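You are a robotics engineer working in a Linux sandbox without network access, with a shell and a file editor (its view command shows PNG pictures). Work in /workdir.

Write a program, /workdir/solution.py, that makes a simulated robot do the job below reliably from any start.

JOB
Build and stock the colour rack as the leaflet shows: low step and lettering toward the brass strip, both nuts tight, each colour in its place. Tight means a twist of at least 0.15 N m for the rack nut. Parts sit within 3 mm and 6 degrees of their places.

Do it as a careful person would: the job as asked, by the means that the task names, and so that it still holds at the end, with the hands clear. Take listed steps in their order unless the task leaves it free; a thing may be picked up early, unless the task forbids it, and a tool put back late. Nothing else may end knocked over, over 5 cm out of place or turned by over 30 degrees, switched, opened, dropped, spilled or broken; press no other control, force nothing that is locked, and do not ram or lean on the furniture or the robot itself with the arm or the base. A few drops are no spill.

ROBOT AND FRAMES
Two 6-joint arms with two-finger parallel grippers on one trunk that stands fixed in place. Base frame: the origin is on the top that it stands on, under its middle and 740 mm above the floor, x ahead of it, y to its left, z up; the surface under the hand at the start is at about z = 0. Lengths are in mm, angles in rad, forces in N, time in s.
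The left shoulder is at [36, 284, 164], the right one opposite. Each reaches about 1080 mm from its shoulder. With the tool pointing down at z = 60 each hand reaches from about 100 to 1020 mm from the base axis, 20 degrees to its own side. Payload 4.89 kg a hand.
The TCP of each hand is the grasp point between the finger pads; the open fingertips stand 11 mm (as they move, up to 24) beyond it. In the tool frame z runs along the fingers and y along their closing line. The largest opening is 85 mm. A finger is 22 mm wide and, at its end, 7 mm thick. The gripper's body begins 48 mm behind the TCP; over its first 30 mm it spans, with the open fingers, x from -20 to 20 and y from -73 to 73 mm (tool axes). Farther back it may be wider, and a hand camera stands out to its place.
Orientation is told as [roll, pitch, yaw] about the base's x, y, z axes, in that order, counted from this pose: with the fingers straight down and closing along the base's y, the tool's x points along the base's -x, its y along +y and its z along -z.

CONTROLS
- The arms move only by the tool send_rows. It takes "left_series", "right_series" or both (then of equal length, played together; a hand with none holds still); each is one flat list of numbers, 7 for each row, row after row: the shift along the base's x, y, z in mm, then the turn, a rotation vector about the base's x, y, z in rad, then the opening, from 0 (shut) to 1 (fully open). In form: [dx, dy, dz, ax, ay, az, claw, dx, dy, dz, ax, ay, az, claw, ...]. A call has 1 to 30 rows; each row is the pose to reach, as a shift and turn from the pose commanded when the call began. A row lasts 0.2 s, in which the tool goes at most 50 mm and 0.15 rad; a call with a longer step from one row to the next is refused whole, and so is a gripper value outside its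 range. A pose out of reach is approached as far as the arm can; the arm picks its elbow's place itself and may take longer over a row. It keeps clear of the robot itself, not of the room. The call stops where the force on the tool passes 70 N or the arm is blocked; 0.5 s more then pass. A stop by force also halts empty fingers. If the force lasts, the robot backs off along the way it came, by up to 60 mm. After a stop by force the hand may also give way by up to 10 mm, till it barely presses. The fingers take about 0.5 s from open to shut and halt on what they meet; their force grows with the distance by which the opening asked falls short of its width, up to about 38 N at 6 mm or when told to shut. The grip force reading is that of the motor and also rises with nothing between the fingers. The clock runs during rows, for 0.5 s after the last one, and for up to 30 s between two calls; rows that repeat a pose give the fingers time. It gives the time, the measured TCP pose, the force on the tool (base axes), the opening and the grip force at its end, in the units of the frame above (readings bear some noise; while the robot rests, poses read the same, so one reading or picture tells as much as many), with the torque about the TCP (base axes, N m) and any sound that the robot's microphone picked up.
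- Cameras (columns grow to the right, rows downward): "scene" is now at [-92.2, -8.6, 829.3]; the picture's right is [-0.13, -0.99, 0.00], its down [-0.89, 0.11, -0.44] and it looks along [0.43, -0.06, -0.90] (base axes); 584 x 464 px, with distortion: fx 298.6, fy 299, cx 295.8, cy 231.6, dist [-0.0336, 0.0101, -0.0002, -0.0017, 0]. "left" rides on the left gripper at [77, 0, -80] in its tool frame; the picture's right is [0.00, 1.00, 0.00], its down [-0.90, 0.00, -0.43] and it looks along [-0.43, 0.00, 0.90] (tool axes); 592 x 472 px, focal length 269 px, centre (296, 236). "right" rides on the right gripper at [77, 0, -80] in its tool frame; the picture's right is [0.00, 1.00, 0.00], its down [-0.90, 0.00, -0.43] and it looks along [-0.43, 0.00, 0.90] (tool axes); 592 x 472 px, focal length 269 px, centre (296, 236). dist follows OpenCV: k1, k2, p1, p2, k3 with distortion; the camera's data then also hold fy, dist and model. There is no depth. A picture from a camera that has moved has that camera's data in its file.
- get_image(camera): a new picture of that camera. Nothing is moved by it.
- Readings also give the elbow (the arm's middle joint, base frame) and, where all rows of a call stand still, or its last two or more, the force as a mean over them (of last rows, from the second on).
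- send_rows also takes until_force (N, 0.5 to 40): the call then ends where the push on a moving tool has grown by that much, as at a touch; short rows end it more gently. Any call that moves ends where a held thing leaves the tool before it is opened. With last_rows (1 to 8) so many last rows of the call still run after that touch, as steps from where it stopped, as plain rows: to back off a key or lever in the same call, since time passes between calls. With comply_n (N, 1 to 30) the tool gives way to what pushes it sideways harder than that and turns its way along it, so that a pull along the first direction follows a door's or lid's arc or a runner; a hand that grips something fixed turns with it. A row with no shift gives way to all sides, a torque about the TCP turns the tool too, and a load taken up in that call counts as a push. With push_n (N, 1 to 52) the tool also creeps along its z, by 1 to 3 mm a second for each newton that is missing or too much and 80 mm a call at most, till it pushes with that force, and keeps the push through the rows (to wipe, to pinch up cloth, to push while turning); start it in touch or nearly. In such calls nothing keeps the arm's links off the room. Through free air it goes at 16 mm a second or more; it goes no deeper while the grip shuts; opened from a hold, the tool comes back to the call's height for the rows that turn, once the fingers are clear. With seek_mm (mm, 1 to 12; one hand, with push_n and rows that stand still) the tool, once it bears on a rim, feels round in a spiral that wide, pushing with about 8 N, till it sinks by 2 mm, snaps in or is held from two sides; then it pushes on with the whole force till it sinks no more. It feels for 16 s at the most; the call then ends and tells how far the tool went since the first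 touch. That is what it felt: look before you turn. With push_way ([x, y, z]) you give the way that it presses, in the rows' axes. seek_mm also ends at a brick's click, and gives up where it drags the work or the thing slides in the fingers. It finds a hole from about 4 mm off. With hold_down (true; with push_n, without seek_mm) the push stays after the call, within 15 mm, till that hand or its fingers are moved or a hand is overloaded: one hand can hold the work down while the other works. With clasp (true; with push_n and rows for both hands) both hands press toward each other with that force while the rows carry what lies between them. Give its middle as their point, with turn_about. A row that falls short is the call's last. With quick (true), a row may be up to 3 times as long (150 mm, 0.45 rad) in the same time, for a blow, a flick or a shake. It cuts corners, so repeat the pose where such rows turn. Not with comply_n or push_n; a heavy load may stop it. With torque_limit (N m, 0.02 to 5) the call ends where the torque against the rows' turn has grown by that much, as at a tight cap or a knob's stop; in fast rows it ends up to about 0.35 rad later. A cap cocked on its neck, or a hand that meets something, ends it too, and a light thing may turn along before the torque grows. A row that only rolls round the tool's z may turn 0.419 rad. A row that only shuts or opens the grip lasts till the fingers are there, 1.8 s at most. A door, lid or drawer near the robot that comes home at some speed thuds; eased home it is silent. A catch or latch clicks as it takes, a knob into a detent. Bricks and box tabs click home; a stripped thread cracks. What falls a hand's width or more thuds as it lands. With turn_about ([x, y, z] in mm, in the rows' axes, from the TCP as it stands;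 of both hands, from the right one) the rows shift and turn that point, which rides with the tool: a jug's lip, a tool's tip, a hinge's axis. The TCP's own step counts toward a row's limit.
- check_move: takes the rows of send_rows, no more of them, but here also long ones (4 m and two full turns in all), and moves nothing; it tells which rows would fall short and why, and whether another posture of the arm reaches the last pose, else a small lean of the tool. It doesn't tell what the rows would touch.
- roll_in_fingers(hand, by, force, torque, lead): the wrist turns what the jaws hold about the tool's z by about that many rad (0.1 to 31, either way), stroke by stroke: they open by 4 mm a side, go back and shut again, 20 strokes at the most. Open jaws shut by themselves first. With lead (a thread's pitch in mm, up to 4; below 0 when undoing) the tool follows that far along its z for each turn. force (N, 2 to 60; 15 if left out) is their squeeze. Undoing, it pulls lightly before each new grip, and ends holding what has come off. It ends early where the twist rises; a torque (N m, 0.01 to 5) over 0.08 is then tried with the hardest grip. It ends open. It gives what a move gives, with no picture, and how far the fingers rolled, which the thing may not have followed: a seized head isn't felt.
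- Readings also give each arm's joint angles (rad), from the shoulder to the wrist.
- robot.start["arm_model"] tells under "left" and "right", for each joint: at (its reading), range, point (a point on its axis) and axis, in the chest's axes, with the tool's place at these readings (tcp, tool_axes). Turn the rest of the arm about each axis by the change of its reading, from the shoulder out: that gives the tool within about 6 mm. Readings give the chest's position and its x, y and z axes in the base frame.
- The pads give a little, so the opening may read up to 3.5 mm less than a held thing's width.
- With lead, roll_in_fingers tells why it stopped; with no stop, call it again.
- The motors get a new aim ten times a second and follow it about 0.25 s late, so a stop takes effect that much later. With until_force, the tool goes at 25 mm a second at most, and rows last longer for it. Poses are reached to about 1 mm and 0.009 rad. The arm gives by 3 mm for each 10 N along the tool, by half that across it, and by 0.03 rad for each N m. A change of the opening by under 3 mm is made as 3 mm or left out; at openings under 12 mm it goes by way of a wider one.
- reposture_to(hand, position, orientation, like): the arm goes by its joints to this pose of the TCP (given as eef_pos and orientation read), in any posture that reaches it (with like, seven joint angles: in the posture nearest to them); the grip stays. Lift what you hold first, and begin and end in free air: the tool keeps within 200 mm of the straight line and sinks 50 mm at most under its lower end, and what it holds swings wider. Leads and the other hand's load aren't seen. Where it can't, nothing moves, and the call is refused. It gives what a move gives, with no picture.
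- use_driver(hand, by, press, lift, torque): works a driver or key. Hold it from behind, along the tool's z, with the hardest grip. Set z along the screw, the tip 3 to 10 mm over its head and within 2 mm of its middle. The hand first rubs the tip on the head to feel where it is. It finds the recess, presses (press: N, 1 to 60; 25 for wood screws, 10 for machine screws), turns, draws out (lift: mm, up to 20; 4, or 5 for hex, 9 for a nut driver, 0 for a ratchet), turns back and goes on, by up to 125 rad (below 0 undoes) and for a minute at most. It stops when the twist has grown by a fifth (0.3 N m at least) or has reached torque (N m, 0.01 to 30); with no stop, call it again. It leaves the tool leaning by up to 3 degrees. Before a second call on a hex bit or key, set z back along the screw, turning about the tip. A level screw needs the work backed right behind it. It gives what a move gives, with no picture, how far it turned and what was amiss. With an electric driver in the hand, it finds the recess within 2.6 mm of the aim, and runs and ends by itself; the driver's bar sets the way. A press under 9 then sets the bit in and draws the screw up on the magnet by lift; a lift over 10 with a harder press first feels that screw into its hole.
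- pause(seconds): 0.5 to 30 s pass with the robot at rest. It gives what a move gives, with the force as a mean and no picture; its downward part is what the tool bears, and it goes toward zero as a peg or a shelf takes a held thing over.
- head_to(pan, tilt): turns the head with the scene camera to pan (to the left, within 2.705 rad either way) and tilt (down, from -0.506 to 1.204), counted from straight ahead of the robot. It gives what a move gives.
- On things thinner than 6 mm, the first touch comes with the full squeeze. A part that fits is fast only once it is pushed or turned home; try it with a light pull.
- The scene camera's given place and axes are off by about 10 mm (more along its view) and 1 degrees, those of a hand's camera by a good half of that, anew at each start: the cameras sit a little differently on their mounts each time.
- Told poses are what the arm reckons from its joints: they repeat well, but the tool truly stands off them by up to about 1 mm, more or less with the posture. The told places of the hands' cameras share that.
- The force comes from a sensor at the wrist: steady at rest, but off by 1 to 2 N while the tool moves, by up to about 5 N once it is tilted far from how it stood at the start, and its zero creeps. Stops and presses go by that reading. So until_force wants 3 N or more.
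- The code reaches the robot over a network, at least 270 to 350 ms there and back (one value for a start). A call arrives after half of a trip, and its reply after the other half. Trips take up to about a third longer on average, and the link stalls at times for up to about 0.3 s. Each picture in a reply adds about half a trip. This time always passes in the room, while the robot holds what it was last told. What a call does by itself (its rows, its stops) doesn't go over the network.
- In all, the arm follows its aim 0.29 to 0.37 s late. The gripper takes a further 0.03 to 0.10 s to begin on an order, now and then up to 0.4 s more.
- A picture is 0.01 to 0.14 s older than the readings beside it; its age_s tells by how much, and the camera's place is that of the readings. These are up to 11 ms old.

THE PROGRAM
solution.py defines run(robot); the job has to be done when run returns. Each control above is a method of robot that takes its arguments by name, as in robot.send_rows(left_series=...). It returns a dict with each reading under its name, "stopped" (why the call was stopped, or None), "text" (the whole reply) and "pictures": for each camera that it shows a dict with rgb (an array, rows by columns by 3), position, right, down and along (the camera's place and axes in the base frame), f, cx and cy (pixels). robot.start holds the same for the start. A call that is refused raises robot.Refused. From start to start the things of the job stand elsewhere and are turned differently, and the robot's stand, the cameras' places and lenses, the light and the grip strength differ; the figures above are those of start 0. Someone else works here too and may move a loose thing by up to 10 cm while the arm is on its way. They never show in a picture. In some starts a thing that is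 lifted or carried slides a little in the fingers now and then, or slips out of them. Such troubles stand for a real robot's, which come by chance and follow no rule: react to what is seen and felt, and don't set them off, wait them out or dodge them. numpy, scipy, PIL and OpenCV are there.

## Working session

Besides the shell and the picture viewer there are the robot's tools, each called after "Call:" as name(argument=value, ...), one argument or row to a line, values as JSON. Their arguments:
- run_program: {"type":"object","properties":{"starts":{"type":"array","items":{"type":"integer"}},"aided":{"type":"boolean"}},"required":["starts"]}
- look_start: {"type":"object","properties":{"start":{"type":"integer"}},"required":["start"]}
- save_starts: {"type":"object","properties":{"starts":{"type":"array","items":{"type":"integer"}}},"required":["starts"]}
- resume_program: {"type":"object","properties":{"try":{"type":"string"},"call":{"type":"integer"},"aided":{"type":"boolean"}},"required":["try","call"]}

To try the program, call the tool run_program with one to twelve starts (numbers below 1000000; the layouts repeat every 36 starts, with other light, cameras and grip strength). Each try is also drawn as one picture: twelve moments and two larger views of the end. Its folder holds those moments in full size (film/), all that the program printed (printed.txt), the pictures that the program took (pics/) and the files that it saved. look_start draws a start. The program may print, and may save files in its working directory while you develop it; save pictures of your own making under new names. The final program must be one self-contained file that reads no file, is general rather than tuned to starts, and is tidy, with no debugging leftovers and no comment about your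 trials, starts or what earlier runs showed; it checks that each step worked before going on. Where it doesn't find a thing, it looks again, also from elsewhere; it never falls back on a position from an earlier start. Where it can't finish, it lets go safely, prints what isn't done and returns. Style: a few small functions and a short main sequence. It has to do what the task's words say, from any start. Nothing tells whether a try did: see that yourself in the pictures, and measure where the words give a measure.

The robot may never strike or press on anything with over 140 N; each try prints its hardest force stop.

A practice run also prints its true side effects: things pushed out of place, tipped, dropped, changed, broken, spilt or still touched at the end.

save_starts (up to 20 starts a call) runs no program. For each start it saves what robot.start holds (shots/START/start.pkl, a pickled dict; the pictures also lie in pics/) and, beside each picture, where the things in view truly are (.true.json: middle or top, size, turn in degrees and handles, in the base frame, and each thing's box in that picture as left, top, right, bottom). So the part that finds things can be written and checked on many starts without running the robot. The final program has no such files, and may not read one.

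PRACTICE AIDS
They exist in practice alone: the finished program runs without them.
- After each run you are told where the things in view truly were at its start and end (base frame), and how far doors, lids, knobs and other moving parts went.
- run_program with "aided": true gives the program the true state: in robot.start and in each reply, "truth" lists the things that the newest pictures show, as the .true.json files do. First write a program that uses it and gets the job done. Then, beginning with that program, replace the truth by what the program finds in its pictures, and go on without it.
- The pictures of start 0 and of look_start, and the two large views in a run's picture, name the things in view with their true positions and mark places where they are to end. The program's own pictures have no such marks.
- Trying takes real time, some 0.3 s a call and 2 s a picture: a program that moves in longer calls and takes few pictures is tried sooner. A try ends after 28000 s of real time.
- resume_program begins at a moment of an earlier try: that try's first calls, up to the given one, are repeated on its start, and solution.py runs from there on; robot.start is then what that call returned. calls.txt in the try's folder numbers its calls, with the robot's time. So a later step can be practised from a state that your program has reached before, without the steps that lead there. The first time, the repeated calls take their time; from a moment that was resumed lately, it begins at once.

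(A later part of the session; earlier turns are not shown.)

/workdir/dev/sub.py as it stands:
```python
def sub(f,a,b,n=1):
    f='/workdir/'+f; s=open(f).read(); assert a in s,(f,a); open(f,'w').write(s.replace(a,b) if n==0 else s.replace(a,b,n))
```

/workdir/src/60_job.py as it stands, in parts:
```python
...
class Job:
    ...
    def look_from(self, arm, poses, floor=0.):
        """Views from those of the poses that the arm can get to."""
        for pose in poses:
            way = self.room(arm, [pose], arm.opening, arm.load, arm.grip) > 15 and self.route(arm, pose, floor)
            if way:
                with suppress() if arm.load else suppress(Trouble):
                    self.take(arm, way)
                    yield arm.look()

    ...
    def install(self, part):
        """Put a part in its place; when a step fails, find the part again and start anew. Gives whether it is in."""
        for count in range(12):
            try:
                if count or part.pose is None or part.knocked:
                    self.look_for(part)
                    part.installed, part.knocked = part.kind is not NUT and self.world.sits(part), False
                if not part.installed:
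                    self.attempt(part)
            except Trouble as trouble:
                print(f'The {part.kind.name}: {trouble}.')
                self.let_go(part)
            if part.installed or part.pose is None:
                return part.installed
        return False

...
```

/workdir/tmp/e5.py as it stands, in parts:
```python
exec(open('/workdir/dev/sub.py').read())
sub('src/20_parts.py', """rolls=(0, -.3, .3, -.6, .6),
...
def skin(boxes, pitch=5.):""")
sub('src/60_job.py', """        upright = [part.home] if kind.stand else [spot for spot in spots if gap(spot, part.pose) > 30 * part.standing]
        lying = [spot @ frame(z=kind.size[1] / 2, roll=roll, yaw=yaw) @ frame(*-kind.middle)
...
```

```bash
cd /workdir && python3 - <<'E'
exec(open('dev/sub.py').read())
sub('src/60_job.py', '"""Views from those of the poses that the arm can get to."""', '"""Views from those of the poses that the arm can get to. An empty hand that falls short goes on."""')
sub('src/60_job.py', """            except Trouble as trouble:
                print(f'The {part.kind.name}""", """            except (Trouble, self.robot.Refused) as trouble:
                print(f'The {part.kind.name}""")
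sub('src/60_job.py', """    except Trouble as trouble:
        print(f'Stopped""", """    except (Trouble, robot.Refused) as trouble:
        print(f'Stopped""")
E
dev/build.sh final; python3 -m py_compile solution.py && python3 -c "
import importlib.util as u,time; t=time.time(); s=u.spec_from_file_location('s','solution.py'); m=u.module_from_spec(s); s.loader.exec_module(m); print('import ok',round(time.time()-t,2))"
python3 -m pyflakes solution.py 2>&1 | head; awk 'length>120{print FNR}' solution.py; grep -n "open(\|pickle\|truth\|DROP\|print(" solution.py; wc -l solution.py; grep -n -A6 "^LEAN = " solution.py; cp -r src tmp/src_v10; cp solution.py tmp/solution_v10.py
```

```text
import ok 0.53
python3.13: No module named pyflakes
388:BACKDROP = np.vstack([apply(FACE, skin([((0, 310), (-112, 314), (-7, 0))], 7.)),
971:        self.leaflet, self.backdrop = leaflet, apply(leaflet, BACKDROP)
1735:                print(f'The {part.kind.name}: {trouble}.')
1758:        print(f'Stopped: {trouble}.')
1762:    print('Not in the rack: ' + ', '.join(missing) if missing else 'The rack is built and stocked.')
1762 solution.py
385:LEAN = frame(pitch=-np.pi / 3)
386-FACE = frame(-25) @ LEAN
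387-# Points on the leaflet's face, in the space behind it and on the wall.
388-BACKDROP = np.vstack([apply(FACE, skin([((0, 310), (-112, 314), (-7, 0))], 7.)),
389-                      skin([((30 * k + 5, 140), (-112, 314), (52 * k, 52 * k + 52)) for k in range(5)], 14.),
390-                      skin([((183, 190), (-800, 800), (0, 600))], 14.)])
391-
```

Call:
run_program(
  starts=[24,25,26,27,28,29,30,31,32,33,34,35],
)

```text
start 24: the program ran to its end; ended at 2020 s after 771 calls; force stops 0; side effects: none; picture: runs/061_start24/film.png
truly, at the start (base frame, mm): marble plinth middle [379.0, -15.0, 9.0], turned -90.0 degrees; stepped side middle [352.0, 215.0, 62.0], turned -88.0 degrees; stepped side middle [353.0, 163.0, 62.0], turned -88.0 degrees; rack shelf middle [343.0, -219.0, 6.0], turned 1.0 degrees; rack shelf middle [373.0, -292.0, 6.0], turned 2.0 degrees; rack shelf middle [397.0, -461.0, 6.0], turned 168.0 degrees; back board middle [581.0, -298.0, 69.0], turned -102.0 degrees; gold glitter pot middle [219.0, -128.0, 13.0], turned 111.0 degrees; pink glitter pot middle [279.0, -377.0, 13.0], turned 39.0 degrees; silver glitter pot middle [202.0, 14.0, 13.0], turned -30.0 degrees; teal glitter pot middle [135.0, -45.0, 13.0], turned 170.0 degrees; black powder jar middle [249.0, 77.0, 21.0], turned 122.0 degrees; beige powder jar middle [333.0, 341.0, 21.0], turned 97.0 degrees; purple powder jar middle [85.0, 244.0, 21.0], turned 40.0 degrees; yellow powder jar middle [221.0, 176.0, 21.0], turned -115.0 degrees; red lacquer bottle middle [327.0, 394.0, 34.0], turned -115.0 degrees
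truly, at the end (base frame, mm): marble plinth middle [379.0, -15.0, 9.0], turned -90.0 degrees; stepped side middle [382.0, -129.0, 64.0], turned -91.0 degrees; stepped side middle [383.0, 99.0, 64.0], turned -90.0 degrees; rack shelf middle [326.0, -14.0, 44.0], turned 90.0 degrees; rack shelf middle [373.0, -14.0, 72.0], turned -90.0 degrees; rack shelf middle [419.0, -15.0, 99.0], turned -90.0 degrees; back board middle [453.0, -15.0, 139.0], turned -90.0 degrees; gold glitter pot middle [327.0, 61.0, 56.0], turned 111.0 degrees; pink glitter pot middle [325.0, 12.0, 56.0], turned 173.0 degrees; silver glitter pot middle [327.0, -39.0, 56.0], turned -31.0 degrees; teal glitter pot middle [325.0, -89.0, 56.0], turned 57.0 degrees; black powder jar middle [373.0, 61.0, 92.0], turned 123.0 degrees; beige powder jar middle [373.0, 10.0, 92.0], turned 100.0 degrees; purple powder jar middle [373.0, -39.0, 92.0], turned 39.0 degrees; yellow powder jar middle [372.0, -90.0, 92.0], turned -115.0 degrees; red lacquer bottle middle [419.0, 60.0, 133.0], turned -116.0 degrees
The shelf: the left hand did not arrive: stopped in row 5 (left hand): the held thing left the tool; the commanded pose is now the measured one.
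The nut: it is not where it was seen.
The rack is built and stocked.

start 25: the program ran to its end; ended at 3341 s after 1505 calls; force stops 0; side effects: none; picture: runs/061_start25/film.png
truly, at the start (base frame, mm): marble plinth middle [348.0, -33.0, 9.0], turned -92.0 degrees; stepped side middle [285.0, 229.0, 62.0], turned -91.0 degrees; stepped side middle [283.0, 177.0, 62.0], turned -91.0 degrees; rack shelf middle [316.0, -210.0, 6.0], turned 0.0 degrees; rack shelf middle [302.0, -278.0, 6.0], turned -2.0 degrees; rack shelf middle [295.0, -404.0, 6.0], turned -173.0 degrees; back board middle [500.0, -279.0, 69.0], turned -92.0 degrees; gold glitter pot middle [27.0, 311.0, 13.0], turned 10.0 degrees; pink glitter pot middle [102.0, 5.0, 13.0], turned -31.0 degrees; teal glitter pot middle [191.0, -139.0, 13.0], turned 88.0 degrees; black powder jar middle [347.0, 314.0, 21.0], turned -18.0 degrees; beige powder jar middle [252.0, 399.0, 21.0], turned -131.0 degrees; purple powder jar middle [486.0, 356.0, 21.0], turned 170.0 degrees; yellow powder jar middle [134.0, 120.0, 21.0], turned 86.0 degrees; red lacquer bottle middle [317.0, 409.0, 34.0], turned -140.0 degrees; orange lacquer bottle middle [425.0, 231.0, 34.0], turned -36.0 degrees
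truly, at the end (base frame, mm): marble plinth middle [348.0, -33.0, 9.0], turned -92.0 degrees; stepped side middle [355.0, 81.0, 64.0], turned -92.0 degrees; stepped side middle [348.0, -147.0, 64.0], turned -92.0 degrees; rack shelf middle [294.0, -31.0, 44.0], turned -92.0 degrees; rack shelf middle [342.0, -32.0, 72.0], turned -92.0 degrees; rack shelf middle [389.0, -34.0, 99.0], turned 89.0 degrees; back board middle [422.0, -35.0, 139.0], turned -92.0 degrees; gold glitter pot middle [295.0, 44.0, 56.0], turned 51.0 degrees; pink glitter pot middle [293.0, -5.0, 56.0], turned 147.0 degrees; silver glitter pot middle [293.0, -56.0, 56.0], turned -2.0 degrees; teal glitter pot middle [290.0, -106.0, 56.0], turned 86.0 degrees; black powder jar middle [344.0, 42.0, 92.0], turned -19.0 degrees; beige powder jar middle [342.0, -7.0, 92.0], turned -87.0 degrees; purple powder jar middle [341.0, -57.0, 92.0], turned -170.0 degrees; yellow powder jar middle [339.0, -108.0, 92.0], turned 84.0 degrees; red lacquer bottle middle [390.0, 41.0, 133.0], turned 173.0 degrees
The orange bottle: the right hand did not arrive: stopped in row 6 (right hand): the held thing left the tool; the commanded pose is now the measured one.
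The gold pot: it is out of reach.
The gold pot: the right hand did not arrive: out of reach.
The gold pot: the right hand did not arrive: stopped in row 4 (right hand): the held thing left the tool; the commanded pose is now the measured one.
The rack is built and stocked.

start 26: the program ran to its end; ended at 1986 s after 697 calls; force stops 0; side effects: none; picture: runs/061_start26/film.png
truly, at the start (base frame, mm): marble plinth middle [413.0, -45.0, 9.0], turned -90.0 degrees; stepped side middle [349.0, 200.0, 62.0], turned -96.0 degrees; stepped side middle [344.0, 149.0, 62.0], turned -96.0 degrees; rack shelf middle [379.0, -255.0, 6.0], turned 7.0 degrees; rack shelf middle [366.0, -335.0, 6.0], turned 0.0 degrees; rack shelf middle [299.0, -465.0, 6.0], turned 146.0 degrees; back board middle [601.0, -308.0, 69.0], turned -104.0 degrees; gold glitter pot middle [161.0, -222.0, 13.0], turned 178.0 degrees; pink glitter pot middle [273.0, 69.0, 13.0], turned 28.0 degrees; silver glitter pot middle [399.0, 263.0, 13.0], turned -75.0 degrees; teal glitter pot middle [143.0, -108.0, 13.0], turned -20.0 degrees; black powder jar middle [307.0, 383.0, 21.0], turned -88.0 degrees; beige powder jar middle [115.0, 132.0, 21.0], turned -81.0 degrees; purple powder jar middle [216.0, 65.0, 21.0], turned 177.0 degrees; yellow powder jar middle [214.0, 184.0, 21.0], turned -153.0 degrees; red lacquer bottle middle [364.0, 379.0, 34.0], turned -180.0 degrees
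truly, at the end (base frame, mm): marble plinth middle [413.0, -45.0, 9.0], turned -90.0 degrees; stepped side middle [416.0, 69.0, 64.0], turned -90.0 degrees; stepped side middle [415.0, -158.0, 64.0], turned -91.0 degrees; rack shelf middle [359.0, -44.0, 44.0], turned -90.0 degrees; rack shelf middle [406.0, -44.0, 72.0], turned -90.0 degrees; rack shelf middle [452.0, -45.0, 99.0], turned -90.0 degrees; back board middle [486.0, -45.0, 139.0], turned -90.0 degrees; gold glitter pot middle [359.0, 30.0, 56.0], turned 178.0 degrees; pink glitter pot middle [360.0, -20.0, 56.0], turned 28.0 degrees; silver glitter pot middle [359.0, -70.0, 56.0], turned -75.0 degrees; teal glitter pot middle [358.0, -119.0, 56.0], turned -19.0 degrees; black powder jar middle [406.0, 30.0, 92.0], turned -87.0 degrees; beige powder jar middle [406.0, -19.0, 92.0], turned -81.0 degrees; purple powder jar middle [406.0, -69.0, 92.0], turned 177.0 degrees; yellow powder jar middle [405.0, -119.0, 92.0], turned -153.0 degrees; red lacquer bottle middle [453.0, 30.0, 133.0], turned -180.0 degrees
The shelf: it is not where it was seen.
The silver pot: it is not where it was seen.
The rack is built and stocked.

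start 27: the program ran to its end; ended at 1757 s after 601 calls; force stops 0; side effects: none; picture: runs/061_start27/film.png
truly, at the start (base frame, mm): marble plinth middle [389.0, -66.0, 9.0], turned -91.0 degrees; stepped side middle [367.0, 192.0, 62.0], turned -93.0 degrees; stepped side middle [365.0, 140.0, 62.0], turned -93.0 degrees; rack shelf middle [340.0, -254.0, 6.0], turned -6.0 degrees; rack shelf middle [366.0, -335.0, 6.0], turned 0.0 degrees; rack shelf middle [369.0, -500.0, 6.0], turned -70.0 degrees; back board middle [599.0, -309.0, 69.0], turned -80.0 degrees; gold glitter pot middle [199.0, 31.0, 13.0], turned -146.0 degrees; pink glitter pot middle [194.0, -105.0, 13.0], turned 62.0 degrees; silver glitter pot middle [155.0, 120.0, 13.0], turned -104.0 degrees; teal glitter pot middle [168.0, -218.0, 13.0], turned -70.0 degrees; black powder jar middle [241.0, -54.0, 21.0], turned -90.0 degrees; beige powder jar middle [379.0, 261.0, 21.0], turned 21.0 degrees; purple powder jar middle [258.0, 17.0, 21.0], turned 115.0 degrees; yellow powder jar middle [235.0, 199.0, 21.0], turned -45.0 degrees; red lacquer bottle middle [279.0, 310.0, 34.0], turned 169.0 degrees
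truly, at the end (base frame, mm): marble plinth middle [389.0, -66.0, 9.0], turned -91.0 degrees; stepped side middle [393.0, 48.0, 64.0], turned -91.0 degrees; stepped side middle [391.0, -180.0, 64.0], turned -91.0 degrees; rack shelf middle [335.0, -64.0, 44.0], turned -91.0 degrees; rack shelf middle [382.0, -66.0, 72.0], turned -91.0 degrees; rack shelf middle [429.0, -66.0, 99.0], turned 89.0 degrees; back board middle [463.0, -67.0, 139.0], turned -91.0 degrees; gold glitter pot middle [336.0, 11.0, 56.0], turned -125.0 degrees; pink glitter pot middle [334.0, -40.0, 56.0], turned 61.0 degrees; silver glitter pot middle [335.0, -90.0, 56.0], turned -105.0 degrees; teal glitter pot middle [334.0, -140.0, 56.0], turned -70.0 degrees; black powder jar middle [382.0, 9.0, 92.0], turned -91.0 degrees; beige powder jar middle [382.0, -40.0, 92.0], turned 20.0 degrees; purple powder jar middle [381.0, -91.0, 92.0], turned 114.0 degrees; yellow powder jar middle [380.0, -140.0, 92.0], turned -45.0 degrees; red lacquer bottle middle [429.0, 9.0, 133.0], turned 168.0 degrees
The rack is built and stocked.

start 28: the program ran to its end; ended at 1783 s after 610 calls; force stops 0; side effects: none; picture: runs/061_start28/film.png
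truly, at the start (base frame, mm): marble plinth middle [419.0, -53.0, 9.0], turned -87.0 degrees; stepped side middle [357.0, 227.0, 62.0], turned -90.0 degrees; stepped side middle [357.0, 175.0, 62.0], turned -90.0 degrees; rack shelf middle [376.0, -262.0, 6.0], turned 5.0 degrees; rack shelf middle [311.0, -334.0, 6.0], turned 0.0 degrees; rack shelf middle [353.0, -522.0, 6.0], turned 35.0 degrees; back board middle [626.0, -317.0, 69.0], turned -55.0 degrees; gold glitter pot middle [234.0, -176.0, 13.0], turned -42.0 degrees; pink glitter pot middle [189.0, -105.0, 13.0], turned -94.0 degrees; silver glitter pot middle [279.0, -50.0, 13.0], turned -138.0 degrees; teal glitter pot middle [200.0, -247.0, 13.0], turned 121.0 degrees; beige powder jar middle [218.0, -35.0, 21.0], turned 11.0 degrees; purple powder jar middle [211.0, 342.0, 21.0], turned -168.0 degrees; yellow powder jar middle [330.0, 329.0, 21.0], turned -73.0 degrees; red lacquer bottle middle [493.0, 243.0, 34.0], turned 39.0 degrees; orange lacquer bottle middle [553.0, 325.0, 34.0], turned -112.0 degrees
truly, at the end (base frame, mm): marble plinth middle [419.0, -53.0, 9.0], turned -87.0 degrees; stepped side middle [415.0, 61.0, 64.0], turned -87.0 degrees; stepped side middle [429.0, -166.0, 64.0], turned -87.0 degrees; rack shelf middle [365.0, -56.0, 44.0], turned -86.0 degrees; rack shelf middle [413.0, -53.0, 72.0], turned -86.0 degrees; rack shelf middle [459.0, -50.0, 99.0], turned 94.0 degrees; back board middle [493.0, -49.0, 139.0], turned -87.0 degrees; gold glitter pot middle [360.0, 18.0, 56.0], turned -38.0 degrees; pink glitter pot middle [363.0, -31.0, 56.0], turned -90.0 degrees; silver glitter pot middle [367.0, -81.0, 56.0], turned -135.0 degrees; teal glitter pot middle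 [369.0, -131.0, 56.0], turned 125.0 degrees; black powder jar middle [407.0, 22.0, 92.0], turned 15.0 degrees; beige powder jar middle [411.0, -28.0, 92.0], turned 15.0 degrees; purple powder jar middle [413.0, -78.0, 92.0], turned 172.0 degrees; yellow powder jar middle [417.0, -128.0, 92.0], turned -70.0 degrees; red lacquer bottle middle [455.0, 24.0, 133.0], turned 43.0 degrees
The rack is built and stocked.

start 29: the program ran to its end; ended at 1770 s after 667 calls; force stops 0; side effects: none; picture: runs/061_start29/film.png
truly, at the start (base frame, mm): marble plinth middle [409.0, -74.0, 9.0], turned -89.0 degrees; stepped side middle [337.0, 201.0, 62.0], turned -83.0 degrees; stepped side middle [343.0, 150.0, 62.0], turned -83.0 degrees; rack shelf middle [403.0, -265.0, 6.0], turned 0.0 degrees; rack shelf middle [349.0, -342.0, 6.0], turned 4.0 degrees; rack shelf middle [360.0, -504.0, 6.0], turned -32.0 degrees; back board middle [601.0, -348.0, 69.0], turned -102.0 degrees; gold glitter pot middle [196.0, 40.0, 13.0], turned 42.0 degrees; pink glitter pot middle [277.0, -142.0, 13.0], turned -57.0 degrees; silver glitter pot middle [207.0, -190.0, 13.0], turned 139.0 degrees; teal glitter pot middle [242.0, -77.0, 13.0], turned 64.0 degrees; black powder jar middle [331.0, 291.0, 21.0], turned -104.0 degrees; beige powder jar middle [176.0, 127.0, 21.0], turned -123.0 degrees; purple powder jar middle [197.0, 242.0, 21.0], turned 59.0 degrees; yellow powder jar middle [359.0, 362.0, 21.0], turned -33.0 degrees; red lacquer bottle middle [491.0, 196.0, 34.0], turned 160.0 degrees
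truly, at the end (base frame, mm): marble plinth middle [409.0, -74.0, 9.0], turned -89.0 degrees; stepped side middle [409.0, 40.0, 64.0], turned -89.0 degrees; stepped side middle [415.0, -188.0, 64.0], turned -89.0 degrees; rack shelf middle [355.0, -76.0, 44.0], turned -89.0 degrees; rack shelf middle [402.0, -75.0, 72.0], turned -89.0 degrees; rack shelf middle [449.0, -73.0, 99.0], turned 91.0 degrees; back board middle [483.0, -72.0, 139.0], turned -89.0 degrees; gold glitter pot middle [353.0, -1.0, 56.0], turned 66.0 degrees; pink glitter pot middle [354.0, -50.0, 56.0], turned -56.0 degrees; silver glitter pot middle [355.0, -101.0, 56.0], turned 140.0 degrees; teal glitter pot middle [357.0, -151.0, 56.0], turned 61.0 degrees; black powder jar middle [400.0, 0.0, 92.0], turned -103.0 degrees; beige powder jar middle [401.0, -49.0, 92.0], turned -122.0 degrees; purple powder jar middle [402.0, -100.0, 92.0], turned 58.0 degrees; yellow powder jar middle [404.0, -149.0, 92.0], turned -31.0 degrees; red lacquer bottle middle [447.0, 2.0, 133.0], turned 161.0 degrees
The rack is built and stocked.

start 30: the program ran to its end; ended at 1722 s after 651 calls; force stops 0; side effects: none; picture: runs/061_start30/film.png
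truly, at the start (base frame, mm): marble plinth middle [408.0, -80.0, 9.0], turned -88.0 degrees; stepped side middle [362.0, 167.0, 62.0], turned -90.0 degrees; stepped side middle [362.0, 115.0, 62.0], turned -90.0 degrees; rack shelf middle [349.0, -259.0, 6.0], turned -1.0 degrees; rack shelf middle [372.0, -365.0, 6.0], turned -179.0 degrees; rack shelf middle [277.0, -494.0, 6.0], turned -161.0 degrees; back board middle [584.0, -325.0, 69.0], turned -78.0 degrees; gold glitter pot middle [259.0, 2.0, 13.0], turned 178.0 degrees; pink glitter pot middle [251.0, -125.0, 13.0], turned 15.0 degrees; silver glitter pot middle [260.0, 229.0, 13.0], turned -76.0 degrees; teal glitter pot middle [113.0, -100.0, 13.0], turned 168.0 degrees; black powder jar middle [94.0, 158.0, 21.0], turned -12.0 degrees; beige powder jar middle [234.0, 79.0, 21.0], turned -128.0 degrees; purple powder jar middle [421.0, 285.0, 21.0], turned -6.0 degrees; yellow powder jar middle [89.0, 99.0, 21.0], turned -151.0 degrees; orange lacquer bottle middle [170.0, 94.0, 34.0], turned -37.0 degrees
truly, at the end (base frame, mm): marble plinth middle [408.0, -80.0, 9.0], turned -88.0 degrees; stepped side middle [407.0, 34.0, 64.0], turned -88.0 degrees; stepped side middle [416.0, -194.0, 64.0], turned -88.0 degrees; rack shelf middle [355.0, -82.0, 44.0], turned 92.0 degrees; rack shelf middle [401.0, -80.0, 72.0], turned 92.0 degrees; rack shelf middle [449.0, -79.0, 99.0], turned 92.0 degrees; back board middle [482.0, -77.0, 139.0], turned -88.0 degrees; gold glitter pot middle [352.0, -6.0, 56.0], turned -179.0 degrees; pink glitter pot middle [353.0, -57.0, 56.0], turned 17.0 degrees; silver glitter pot middle [355.0, -107.0, 56.0], turned -52.0 degrees; teal glitter pot middle [358.0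, -156.0, 56.0], turned 81.0 degrees; black powder jar middle [398.0, -5.0, 92.0], turned -55.0 degrees; beige powder jar middle [399.0, -55.0, 92.0], turned -125.0 degrees; purple powder jar middle [402.0, -105.0, 92.0], turned -4.0 degrees; yellow powder jar middle [404.0, -155.0, 92.0], turned -171.0 degrees; red lacquer bottle middle [445.0, -4.0, 133.0], turned -157.0 degrees
The shelf: it is not where it was seen.
The rack is built and stocked.

start 31: the program ran to its end; ended at 1609 s after 578 calls; force stops 0; side effects: none; picture: runs/061_start31/film.png
truly, at the start (base frame, mm): marble plinth middle [428.0, -20.0, 9.0], turned -92.0 degrees; stepped side middle [337.0, 251.0, 62.0], turned -85.0 degrees; stepped side middle [342.0, 199.0, 62.0], turned -85.0 degrees; rack shelf middle [391.0, -209.0, 6.0], turned 3.0 degrees; rack shelf middle [422.0, -280.0, 6.0], turned -1.0 degrees; rack shelf middle [406.0, -405.0, 6.0], turned 150.0 degrees; back board middle [619.0, -241.0, 69.0], turned -79.0 degrees; gold glitter pot middle [139.0, 280.0, 13.0], turned -66.0 degrees; pink glitter pot middle [282.0, 17.0, 13.0], turned 118.0 degrees; silver glitter pot middle [473.0, 233.0, 13.0], turned -76.0 degrees; teal glitter pot middle [220.0, -55.0, 13.0], turned 47.0 degrees; beige powder jar middle [255.0, 385.0, 21.0], turned -63.0 degrees; purple powder jar middle [522.0, 426.0, 21.0], turned 128.0 degrees; yellow powder jar middle [349.0, 475.0, 21.0], turned -93.0 degrees; red lacquer bottle middle [315.0, 359.0, 34.0], turned -69.0 degrees; orange lacquer bottle middle [252.0, 119.0, 34.0], turned -3.0 degrees
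truly, at the end (base frame, mm): marble plinth middle [428.0, -20.0, 9.0], turned -92.0 degrees; stepped side middle [428.0, -134.0, 64.0], turned -92.0 degrees; stepped side middle [434.0, 93.0, 64.0], turned -92.0 degrees; rack shelf middle [374.0, -18.0, 44.0], turned -91.0 degrees; rack shelf middle [421.0, -20.0, 72.0], turned -91.0 degrees; rack shelf middle [468.0, -21.0, 99.0], turned -92.0 degrees; back board middle [502.0, -22.0, 139.0], turned -91.0 degrees; gold glitter pot middle [376.0, 57.0, 56.0], turned -180.0 degrees; pink glitter pot middle [374.0, 7.0, 56.0], turned 116.0 degrees; silver glitter pot middle [374.0, -43.0, 56.0], turned -80.0 degrees; teal glitter pot middle [372.0, -93.0, 56.0], turned 46.0 degrees; black powder jar middle [422.0, 56.0, 92.0], turned 169.0 degrees; beige powder jar middle [422.0, 6.0, 92.0], turned -88.0 degrees; purple powder jar middle [421.0, -45.0, 92.0], turned 126.0 degrees; yellow powder jar middle [420.0, -95.0, 92.0], turned -103.0 degrees; red lacquer bottle middle [469.0, 54.0, 133.0], turned -71.0 degrees
The rack is built and stocked.

start 32: the program ran to its end; ended at 1672 s after 592 calls; force stops 0; side effects: none; picture: runs/061_start32/film.png
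truly, at the start (base frame, mm): marble plinth middle [428.0, -51.0, 9.0], turned -91.0 degrees; stepped side middle [344.0, 205.0, 62.0], turned -84.0 degrees; stepped side middle [349.0, 154.0, 62.0], turned -84.0 degrees; rack shelf middle [352.0, -250.0, 6.0], turned -7.0 degrees; rack shelf middle [322.0, -342.0, 6.0], turned -4.0 degrees; rack shelf middle [333.0, -522.0, 6.0], turned 144.0 degrees; back board middle [557.0, -366.0, 69.0], turned -75.0 degrees; gold glitter pot middle [226.0, 274.0, 13.0], turned 54.0 degrees; pink glitter pot middle [267.0, -35.0, 13.0], turned 130.0 degrees; silver glitter pot middle [275.0, 29.0, 13.0], turned 9.0 degrees; teal glitter pot middle [214.0, -168.0, 13.0], turned -119.0 degrees; black powder jar middle [364.0, 352.0, 21.0], turned -29.0 degrees; purple powder jar middle [300.0, 364.0, 21.0], turned 125.0 degrees; yellow powder jar middle [204.0, 98.0, 21.0], turned 53.0 degrees; red lacquer bottle middle [424.0, 323.0, 34.0], turned -179.0 degrees; orange lacquer bottle middle [474.0, 133.0, 34.0], turned 151.0 degrees
truly, at the end (base frame, mm): marble plinth middle [428.0, -51.0, 9.0], turned -91.0 degrees; stepped side middle [429.0, -165.0, 64.0], turned -91.0 degrees; stepped side middle [432.0, 62.0, 64.0], turned -91.0 degrees; rack shelf middle [374.0, -50.0, 44.0], turned -91.0 degrees; rack shelf middle [420.0, -51.0, 72.0], turned -91.0 degrees; rack shelf middle [468.0, -52.0, 99.0], turned -91.0 degrees; back board middle [501.0, -53.0, 139.0], turned -91.0 degrees; gold glitter pot middle [375.0, 25.0, 56.0], turned 53.0 degrees; pink glitter pot middle [374.0, -25.0, 56.0], turned 129.0 degrees; silver glitter pot middle [373.0, -75.0, 56.0], turned 8.0 degrees; teal glitter pot middle [372.0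, -125.0, 56.0], turned -120.0 degrees; black powder jar middle [420.0, 23.0, 92.0], turned -31.0 degrees; beige powder jar middle [420.0, -25.0, 92.0], turned 54.0 degrees; purple powder jar middle [420.0, -76.0, 92.0], turned 123.0 degrees; yellow powder jar middle [419.0, -126.0, 92.0], turned 52.0 degrees; red lacquer bottle middle [469.0, 23.0, 133.0], turned -176.0 degrees
The rack is built and stocked.

start 33: the program ran to its end; ended at 1960 s after 709 calls; force stops 0; side effects: none; picture: runs/061_start33/film.png
truly, at the start (base frame, mm): marble plinth middle [424.0, -69.0, 9.0], turned -89.0 degrees; stepped side middle [339.0, 181.0, 62.0], turned -90.0 degrees; stepped side middle [339.0, 129.0, 62.0], turned -90.0 degrees; rack shelf middle [371.0, -265.0, 6.0], turned -2.0 degrees; rack shelf middle [366.0, -335.0, 6.0], turned 0.0 degrees; rack shelf middle [309.0, -498.0, 6.0], turned -153.0 degrees; back board middle [578.0, -321.0, 69.0], turned -78.0 degrees; gold glitter pot middle [187.0, 29.0, 13.0], turned -139.0 degrees; pink glitter pot middle [128.0, -141.0, 13.0], turned 97.0 degrees; silver glitter pot middle [250.0, -107.0, 13.0], turned 129.0 degrees; teal glitter pot middle [257.0, -27.0, 13.0], turned 20.0 degrees; black powder jar middle [299.0, 340.0, 21.0], turned -152.0 degrees; beige powder jar middle [100.0, 27.0, 21.0], turned 31.0 degrees; purple powder jar middle [39.0, 176.0, 21.0], turned -107.0 degrees; yellow powder jar middle [275.0, 258.0, 21.0], turned -12.0 degrees; orange lacquer bottle middle [412.0, 308.0, 34.0], turned 43.0 degrees
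truly, at the end (base frame, mm): marble plinth middle [424.0, -69.0, 9.0], turned -89.0 degrees; stepped side middle [425.0, 45.0, 64.0], turned -89.0 degrees; stepped side middle [428.0, -183.0, 64.0], turned -89.0 degrees; rack shelf middle [370.0, -70.0, 44.0], turned -89.0 degrees; rack shelf middle [416.0, -68.0, 72.0], turned 91.0 degrees; rack shelf middle [463.0, -68.0, 99.0], turned -89.0 degrees; back board middle [497.0, -68.0, 139.0], turned -89.0 degrees; gold glitter pot middle [368.0, 6.0, 56.0], turned -93.0 degrees; pink glitter pot middle [369.0, -44.0, 56.0], turned 98.0 degrees; silver glitter pot middle [370.0, -94.0, 56.0], turned 129.0 degrees; teal glitter pot middle [371.0, -144.0, 56.0], turned 21.0 degrees; black powder jar middle [414.0, 6.0, 92.0], turned -151.0 degrees; beige powder jar middle [414.0, -43.0, 92.0], turned -149.0 degrees; purple powder jar middle [416.0, -94.0, 92.0], turned -107.0 degrees; yellow powder jar middle [416.0, -143.0, 92.0], turned -12.0 degrees; red lacquer bottle middle [461.0, 7.0, 133.0], turned -70.0 degrees
The shelf: it is not where it was seen.
The rack is built and stocked.

start 34: the program ran to its end; ended at 1833 s after 703 calls; force stops 0; side effects: none; picture: runs/061_start34/film.png
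truly, at the start (base frame, mm): marble plinth middle [411.0, -54.0, 9.0], turned -91.0 degrees; stepped side middle [339.0, 181.0, 62.0], turned -90.0 degrees; stepped side middle [339.0, 129.0, 62.0], turned -90.0 degrees; rack shelf middle [337.0, -270.0, 6.0], turned 1.0 degrees; rack shelf middle [319.0, -341.0, 6.0], turned -3.0 degrees; rack shelf middle [280.0, -495.0, 6.0], turned 21.0 degrees; back board middle [594.0, -343.0, 69.0], turned -110.0 degrees; gold glitter pot middle [222.0, 254.0, 13.0], turned 12.0 degrees; pink glitter pot middle [136.0, -169.0, 13.0], turned 154.0 degrees; silver glitter pot middle [264.0, -105.0, 13.0], turned -121.0 degrees; teal glitter pot middle [181.0, -106.0, 13.0], turned -49.0 degrees; black powder jar middle [280.0, 293.0, 21.0], turned 60.0 degrees; beige powder jar middle [262.0, -8.0, 21.0], turned -177.0 degrees; purple powder jar middle [267.0, 409.0, 21.0], turned 146.0 degrees; yellow powder jar middle [109.0, 225.0, 21.0], turned 161.0 degrees; red lacquer bottle middle [501.0, 127.0, 34.0], turned -146.0 degrees
truly, at the end (base frame, mm): marble plinth middle [411.0, -54.0, 9.0], turned -91.0 degrees; stepped side middle [414.0, 60.0, 64.0], turned -91.0 degrees; stepped side middle [412.0, -167.0, 64.0], turned -91.0 degrees; rack shelf middle [356.0, -53.0, 44.0], turned -91.0 degrees; rack shelf middle [403.0, -54.0, 72.0], turned -91.0 degrees; rack shelf middle [450.0, -54.0, 99.0], turned 89.0 degrees; back board middle [484.0, -54.0, 139.0], turned -91.0 degrees; gold glitter pot middle [355.0, 23.0, 56.0], turned 12.0 degrees; pink glitter pot middle [356.0, -28.0, 56.0], turned 154.0 degrees; silver glitter pot middle [355.0, -78.0, 56.0], turned -122.0 degrees; teal glitter pot middle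 [355.0, -128.0, 56.0], turned -50.0 degrees; black powder jar middle [403.0, 22.0, 92.0], turned 60.0 degrees; beige powder jar middle [404.0, -29.0, 92.0], turned -177.0 degrees; purple powder jar middle [402.0, -79.0, 92.0], turned -12.0 degrees; yellow powder jar middle [402.0, -128.0, 92.0], turned 161.0 degrees; red lacquer bottle middle [451.0, 21.0, 133.0], turned -102.0 degrees
The rack is built and stocked.

start 35: the program ran to its end; ended at 1733 s after 623 calls; force stops 0; side effects: none; picture: runs/061_start35/film.png
truly, at the start (base frame, mm): marble plinth middle [429.0, -85.0, 9.0], turned -91.0 degrees; stepped side middle [346.0, 178.0, 62.0], turned -94.0 degrees; stepped side middle [342.0, 127.0, 62.0], turned -94.0 degrees; rack shelf middle [366.0, -260.0, 6.0], turned 0.0 degrees; rack shelf middle [351.0, -329.0, 6.0], turned 2.0 degrees; rack shelf middle [333.0, -466.0, 6.0], turned 179.0 degrees; back board middle [626.0, -297.0, 69.0], turned -119.0 degrees; gold glitter pot middle [192.0, -29.0, 13.0], turned 13.0 degrees; pink glitter pot middle [281.0, -162.0, 13.0], turned -38.0 degrees; silver glitter pot middle [199.0, -130.0, 13.0], turned -76.0 degrees; teal glitter pot middle [201.0, 196.0, 13.0], turned 1.0 degrees; black powder jar middle [273.0, -34.0, 21.0], turned -20.0 degrees; beige powder jar middle [429.0, 262.0, 21.0], turned 75.0 degrees; purple powder jar middle [189.0, 81.0, 21.0], turned -5.0 degrees; yellow powder jar middle [133.0, 247.0, 21.0], turned -77.0 degrees; red lacquer bottle middle [205.0, 350.0, 34.0], turned -152.0 degrees
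truly, at the end (base frame, mm): marble plinth middle [429.0, -85.0, 9.0], turned -91.0 degrees; stepped side middle [433.0, 29.0, 64.0], turned -91.0 degrees; stepped side middle [431.0, -199.0, 64.0], turned -91.0 degrees; rack shelf middle [375.0, -84.0, 44.0], turned 89.0 degrees; rack shelf middle [422.0, -85.0, 72.0], turned 89.0 degrees; rack shelf middle [469.0, -85.0, 99.0], turned -90.0 degrees; back board middle [502.0, -86.0, 139.0], turned -91.0 degrees; gold glitter pot middle [376.0, -9.0, 56.0], turned -33.0 degrees; pink glitter pot middle [375.0, -58.0, 56.0], turned -39.0 degrees; silver glitter pot middle [374.0, -108.0, 56.0], turned -77.0 degrees; teal glitter pot middle [374.0, -159.0, 56.0], turned 0.0 degrees; black powder jar middle [422.0, -9.0, 92.0], turned -21.0 degrees; beige powder jar middle [422.0, -60.0, 92.0], turned 75.0 degrees; purple powder jar middle [421.0, -110.0, 92.0], turned -6.0 degrees; yellow powder jar middle [421.0, -159.0, 92.0], turned -78.0 degrees; red lacquer bottle middle [469.0, -10.0, 133.0], turned 95.0 degrees
The shelf: it is not where it was seen.
The rack is built and stocked.
```

```bash
cd /workdir; cmp solution.py tmp/solution_v10.py && echo same; ls runs | tail -15; ls runs/061_start24; ls runs/061_start24/pics | tail -5; cat dev/sheet.py
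```

```text
same
060_start113
060_start114
060_start115
061_start24
061_start25
061_start26
061_start27
061_start28
061_start29
061_start30
061_start31
061_start32
061_start33
061_start34
061_start35
calls.txt
film
film.png
pics
printed.txt
solution.py
826_right.png
829_right.json
829_right.png
832_right.json
832_right.png
import sys,cv2,numpy as np
# dev/sheet.py COLS SCALE files... -> tmp/m.png
c,s=int(sys.argv[1]),float(sys.argv[2]); ims=[cv2.imread(f) for f in sys.argv[3:]]
h,w=int(ims[0].shape[0]*s),int(ims[0].shape[1]*s); ims=[cv2.resize(i,(w,h),interpolation=cv2.INTER_AREA) for i in ims]
while len(ims)%c: ims.append(ims[0]*0)
cv2.imwrite('/workdir/tmp/m.png',np.vstack([np.hstack(ims[i:i+c]) for i in range(0,len(ims),c)]))
```

```bash
cd /workdir; ls runs/061_start24/film; python3 -c "
import cv2
for s in (24,25): 
    im=cv2.imread(f'runs/061_start{s}/film.png'); print(im.shape)
"; tail -30 runs/061_start24/printed.txt; for s in 24 25 26 27 28 29 30 31 32 33 34 35; do cmp runs/061_start$s/solution.py solution.py; done
```

```text
00_0s.png
01_54s.png
02_95s.png
03_174s.png
04_268s.png
05_415s.png
06_580s.png
07_908s.png
08_1159s.png
09_1432s.png
10_1678s.png
11_2020s.png
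(1000, 1280, 3)
(1000, 1280, 3)
The shelf: the left hand did not arrive: stopped in row 5 (left hand): the held thing left the tool; the commanded pose is now the measured one.
The nut: it is not where it was seen.
The rack is built and stocked.
```

View /workdir/runs/061_start24/film.png

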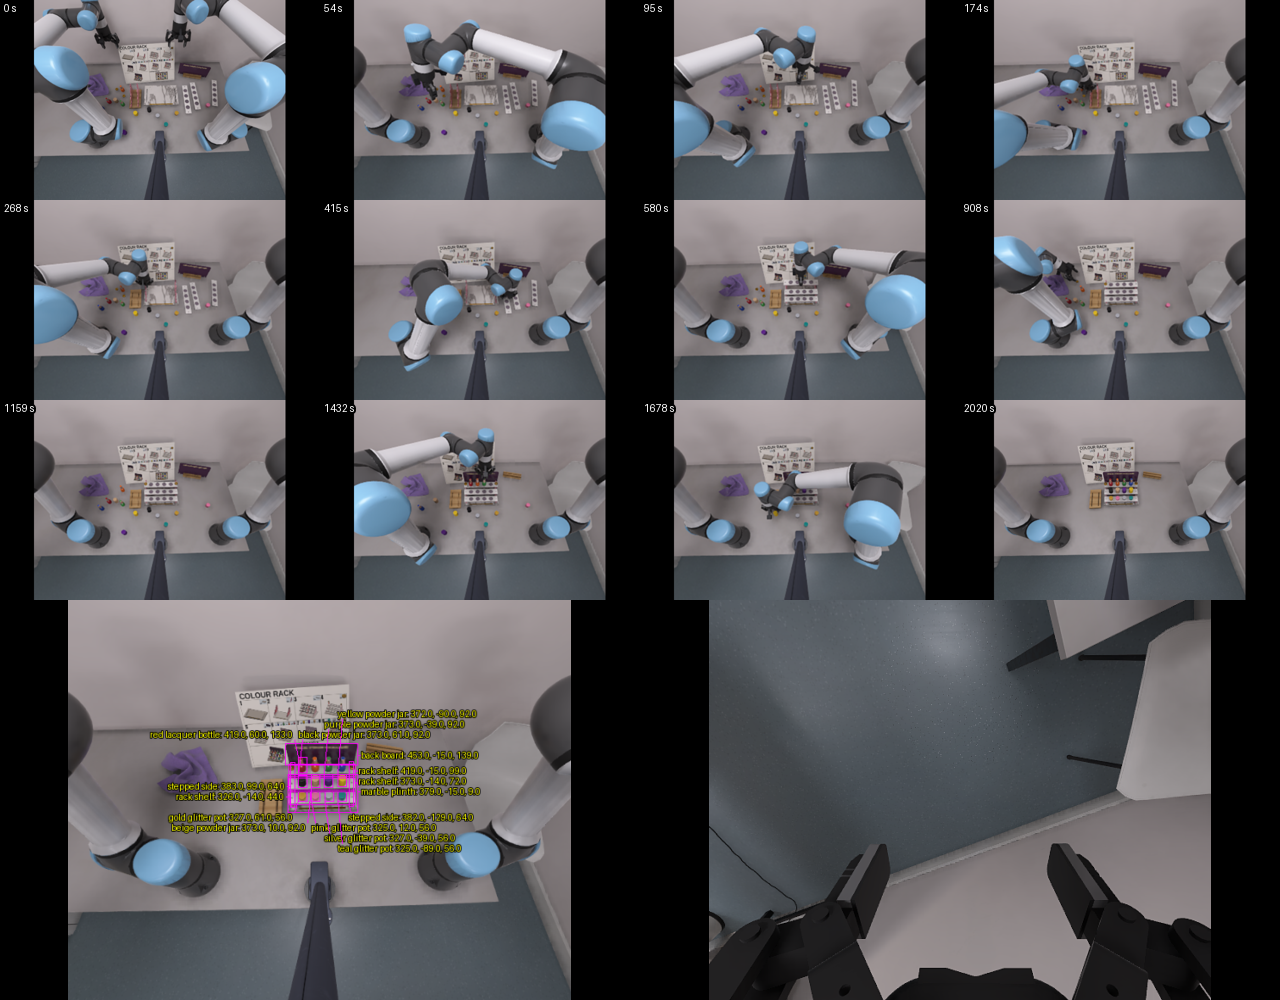

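```bash
cd /workdir; for s in 24 25 26 27 28 29 30 31 32 33 34 35; do echo $s $(ls runs/061_start$s/pics/*.png | sort -t/ -k4 -n | tail -6 | xargs -n1 basename); done; python3 dev/sheet.py 3 1 $(ls runs/061_start24/pics/*.png | sort -t/ -k4 -n | tail -6); grep -n "^def run" -A45 solution.py
```

```text
24 811_right.png 817_right.png 823_right.png 826_right.png 829_right.png 832_right.png
25 1552_right.png 1558_right.png 1564_right.png 1567_right.png 1570_right.png 1573_right.png
26 728_left.png 734_left.png 740_left.png 748_right.png 751_right.png 754_right.png
27 630_left.png 637_left.png 643_left.png 651_right.png 654_right.png 657_right.png
28 639_left.png 645_left.png 651_left.png 660_right.png 663_right.png 666_right.png
29 702_right.png 708_right.png 714_right.png 717_right.png 720_right.png 723_right.png
30 686_right.png 692_right.png 698_right.png 701_right.png 704_right.png 707_right.png
31 611_right.png 617_right.png 623_right.png 626_right.png 629_right.png 633_right.png
32 626_right.png 632_right.png 638_right.png 641_right.png 644_right.png 647_right.png
33 746_right.png 753_right.png 759_right.png 762_right.png 765_right.png 768_right.png
34 733_left.png 739_left.png 746_left.png 754_right.png 757_right.png 760_right.png
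35 658_right.png 664_right.png 670_right.png 673_right.png 676_right.png 679_right.png
1751:def run(robot):
1752-    job = Job(robot)
1753-    try:
1754-        job.survey()
1755-        if not job.build():
1756-            job.build()
1757-    except (Trouble, robot.Refused) as trouble:
1758-        print(f'Stopped: {trouble}.')
1759-    with suppress(Trouble):
1760-        job.park(*job.arms)
1761-    missing = [part.kind.name for part in job.world.parts if not part.installed]
1762-    print('Not in the rack: ' + ', '.join(missing) if missing else 'The rack is built and stocked.')
```

View /workdir/tmp/m.png

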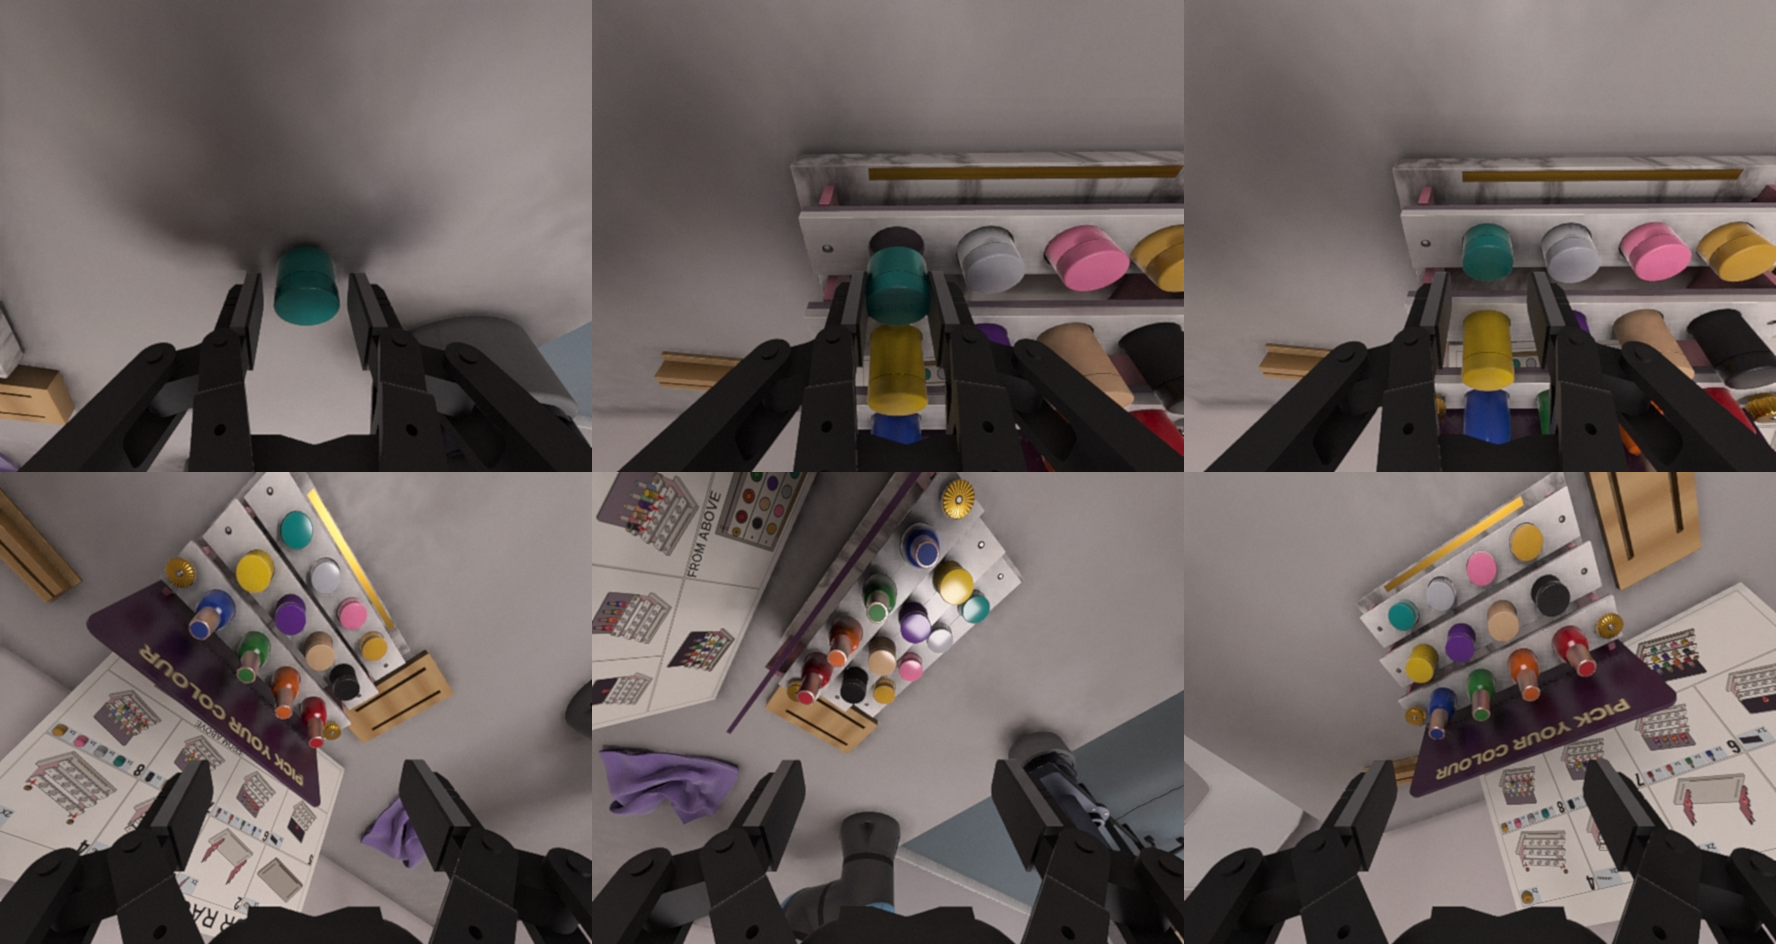

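```bash
cd /workdir; L=""; for s in 24 25 26 27 28 29; do L="$L $(ls runs/061_start$s/pics/*.png | sort -t/ -k4 -n | tail -1)"; done; python3 dev/sheet.py 3 1 $L; cp tmp/m.png tmp/endA.png
L=""; for s in 30 31 32 33 34 35; do L="$L $(ls runs/061_start$s/pics/*.png | sort -t/ -k4 -n | tail -1)"; done; python3 dev/sheet.py 3 1 $L; cp tmp/m.png tmp/endB.png; for s in 24 25 26 27 28 29 30 31 32 33 34 35; do echo "== $s"; cat runs/061_start$s/printed.txt; echo; done
```

```text
== 24
The shelf: the left hand did not arrive: stopped in row 5 (left hand): the held thing left the tool; the commanded pose is now the measured one.
The nut: it is not where it was seen.
The rack is built and stocked.

== 25
The orange bottle: the right hand did not arrive: stopped in row 6 (right hand): the held thing left the tool; the commanded pose is now the measured one.
The gold pot: it is out of reach.
The gold pot: the right hand did not arrive: out of reach.
The gold pot: the right hand did not arrive: stopped in row 4 (right hand): the held thing left the tool; the commanded pose is now the measured one.
The rack is built and stocked.

== 26
The shelf: it is not where it was seen.
The silver pot: it is not where it was seen.
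The rack is built and stocked.

== 27
The rack is built and stocked.

== 28
The rack is built and stocked.

== 29
The rack is built and stocked.

== 30
The shelf: it is not where it was seen.
The rack is built and stocked.

== 31
The rack is built and stocked.

== 32
The rack is built and stocked.

== 33
The shelf: it is not where it was seen.
The rack is built and stocked.

== 34
The rack is built and stocked.

== 35
The shelf: it is not where it was seen.
The rack is built and stocked.
```

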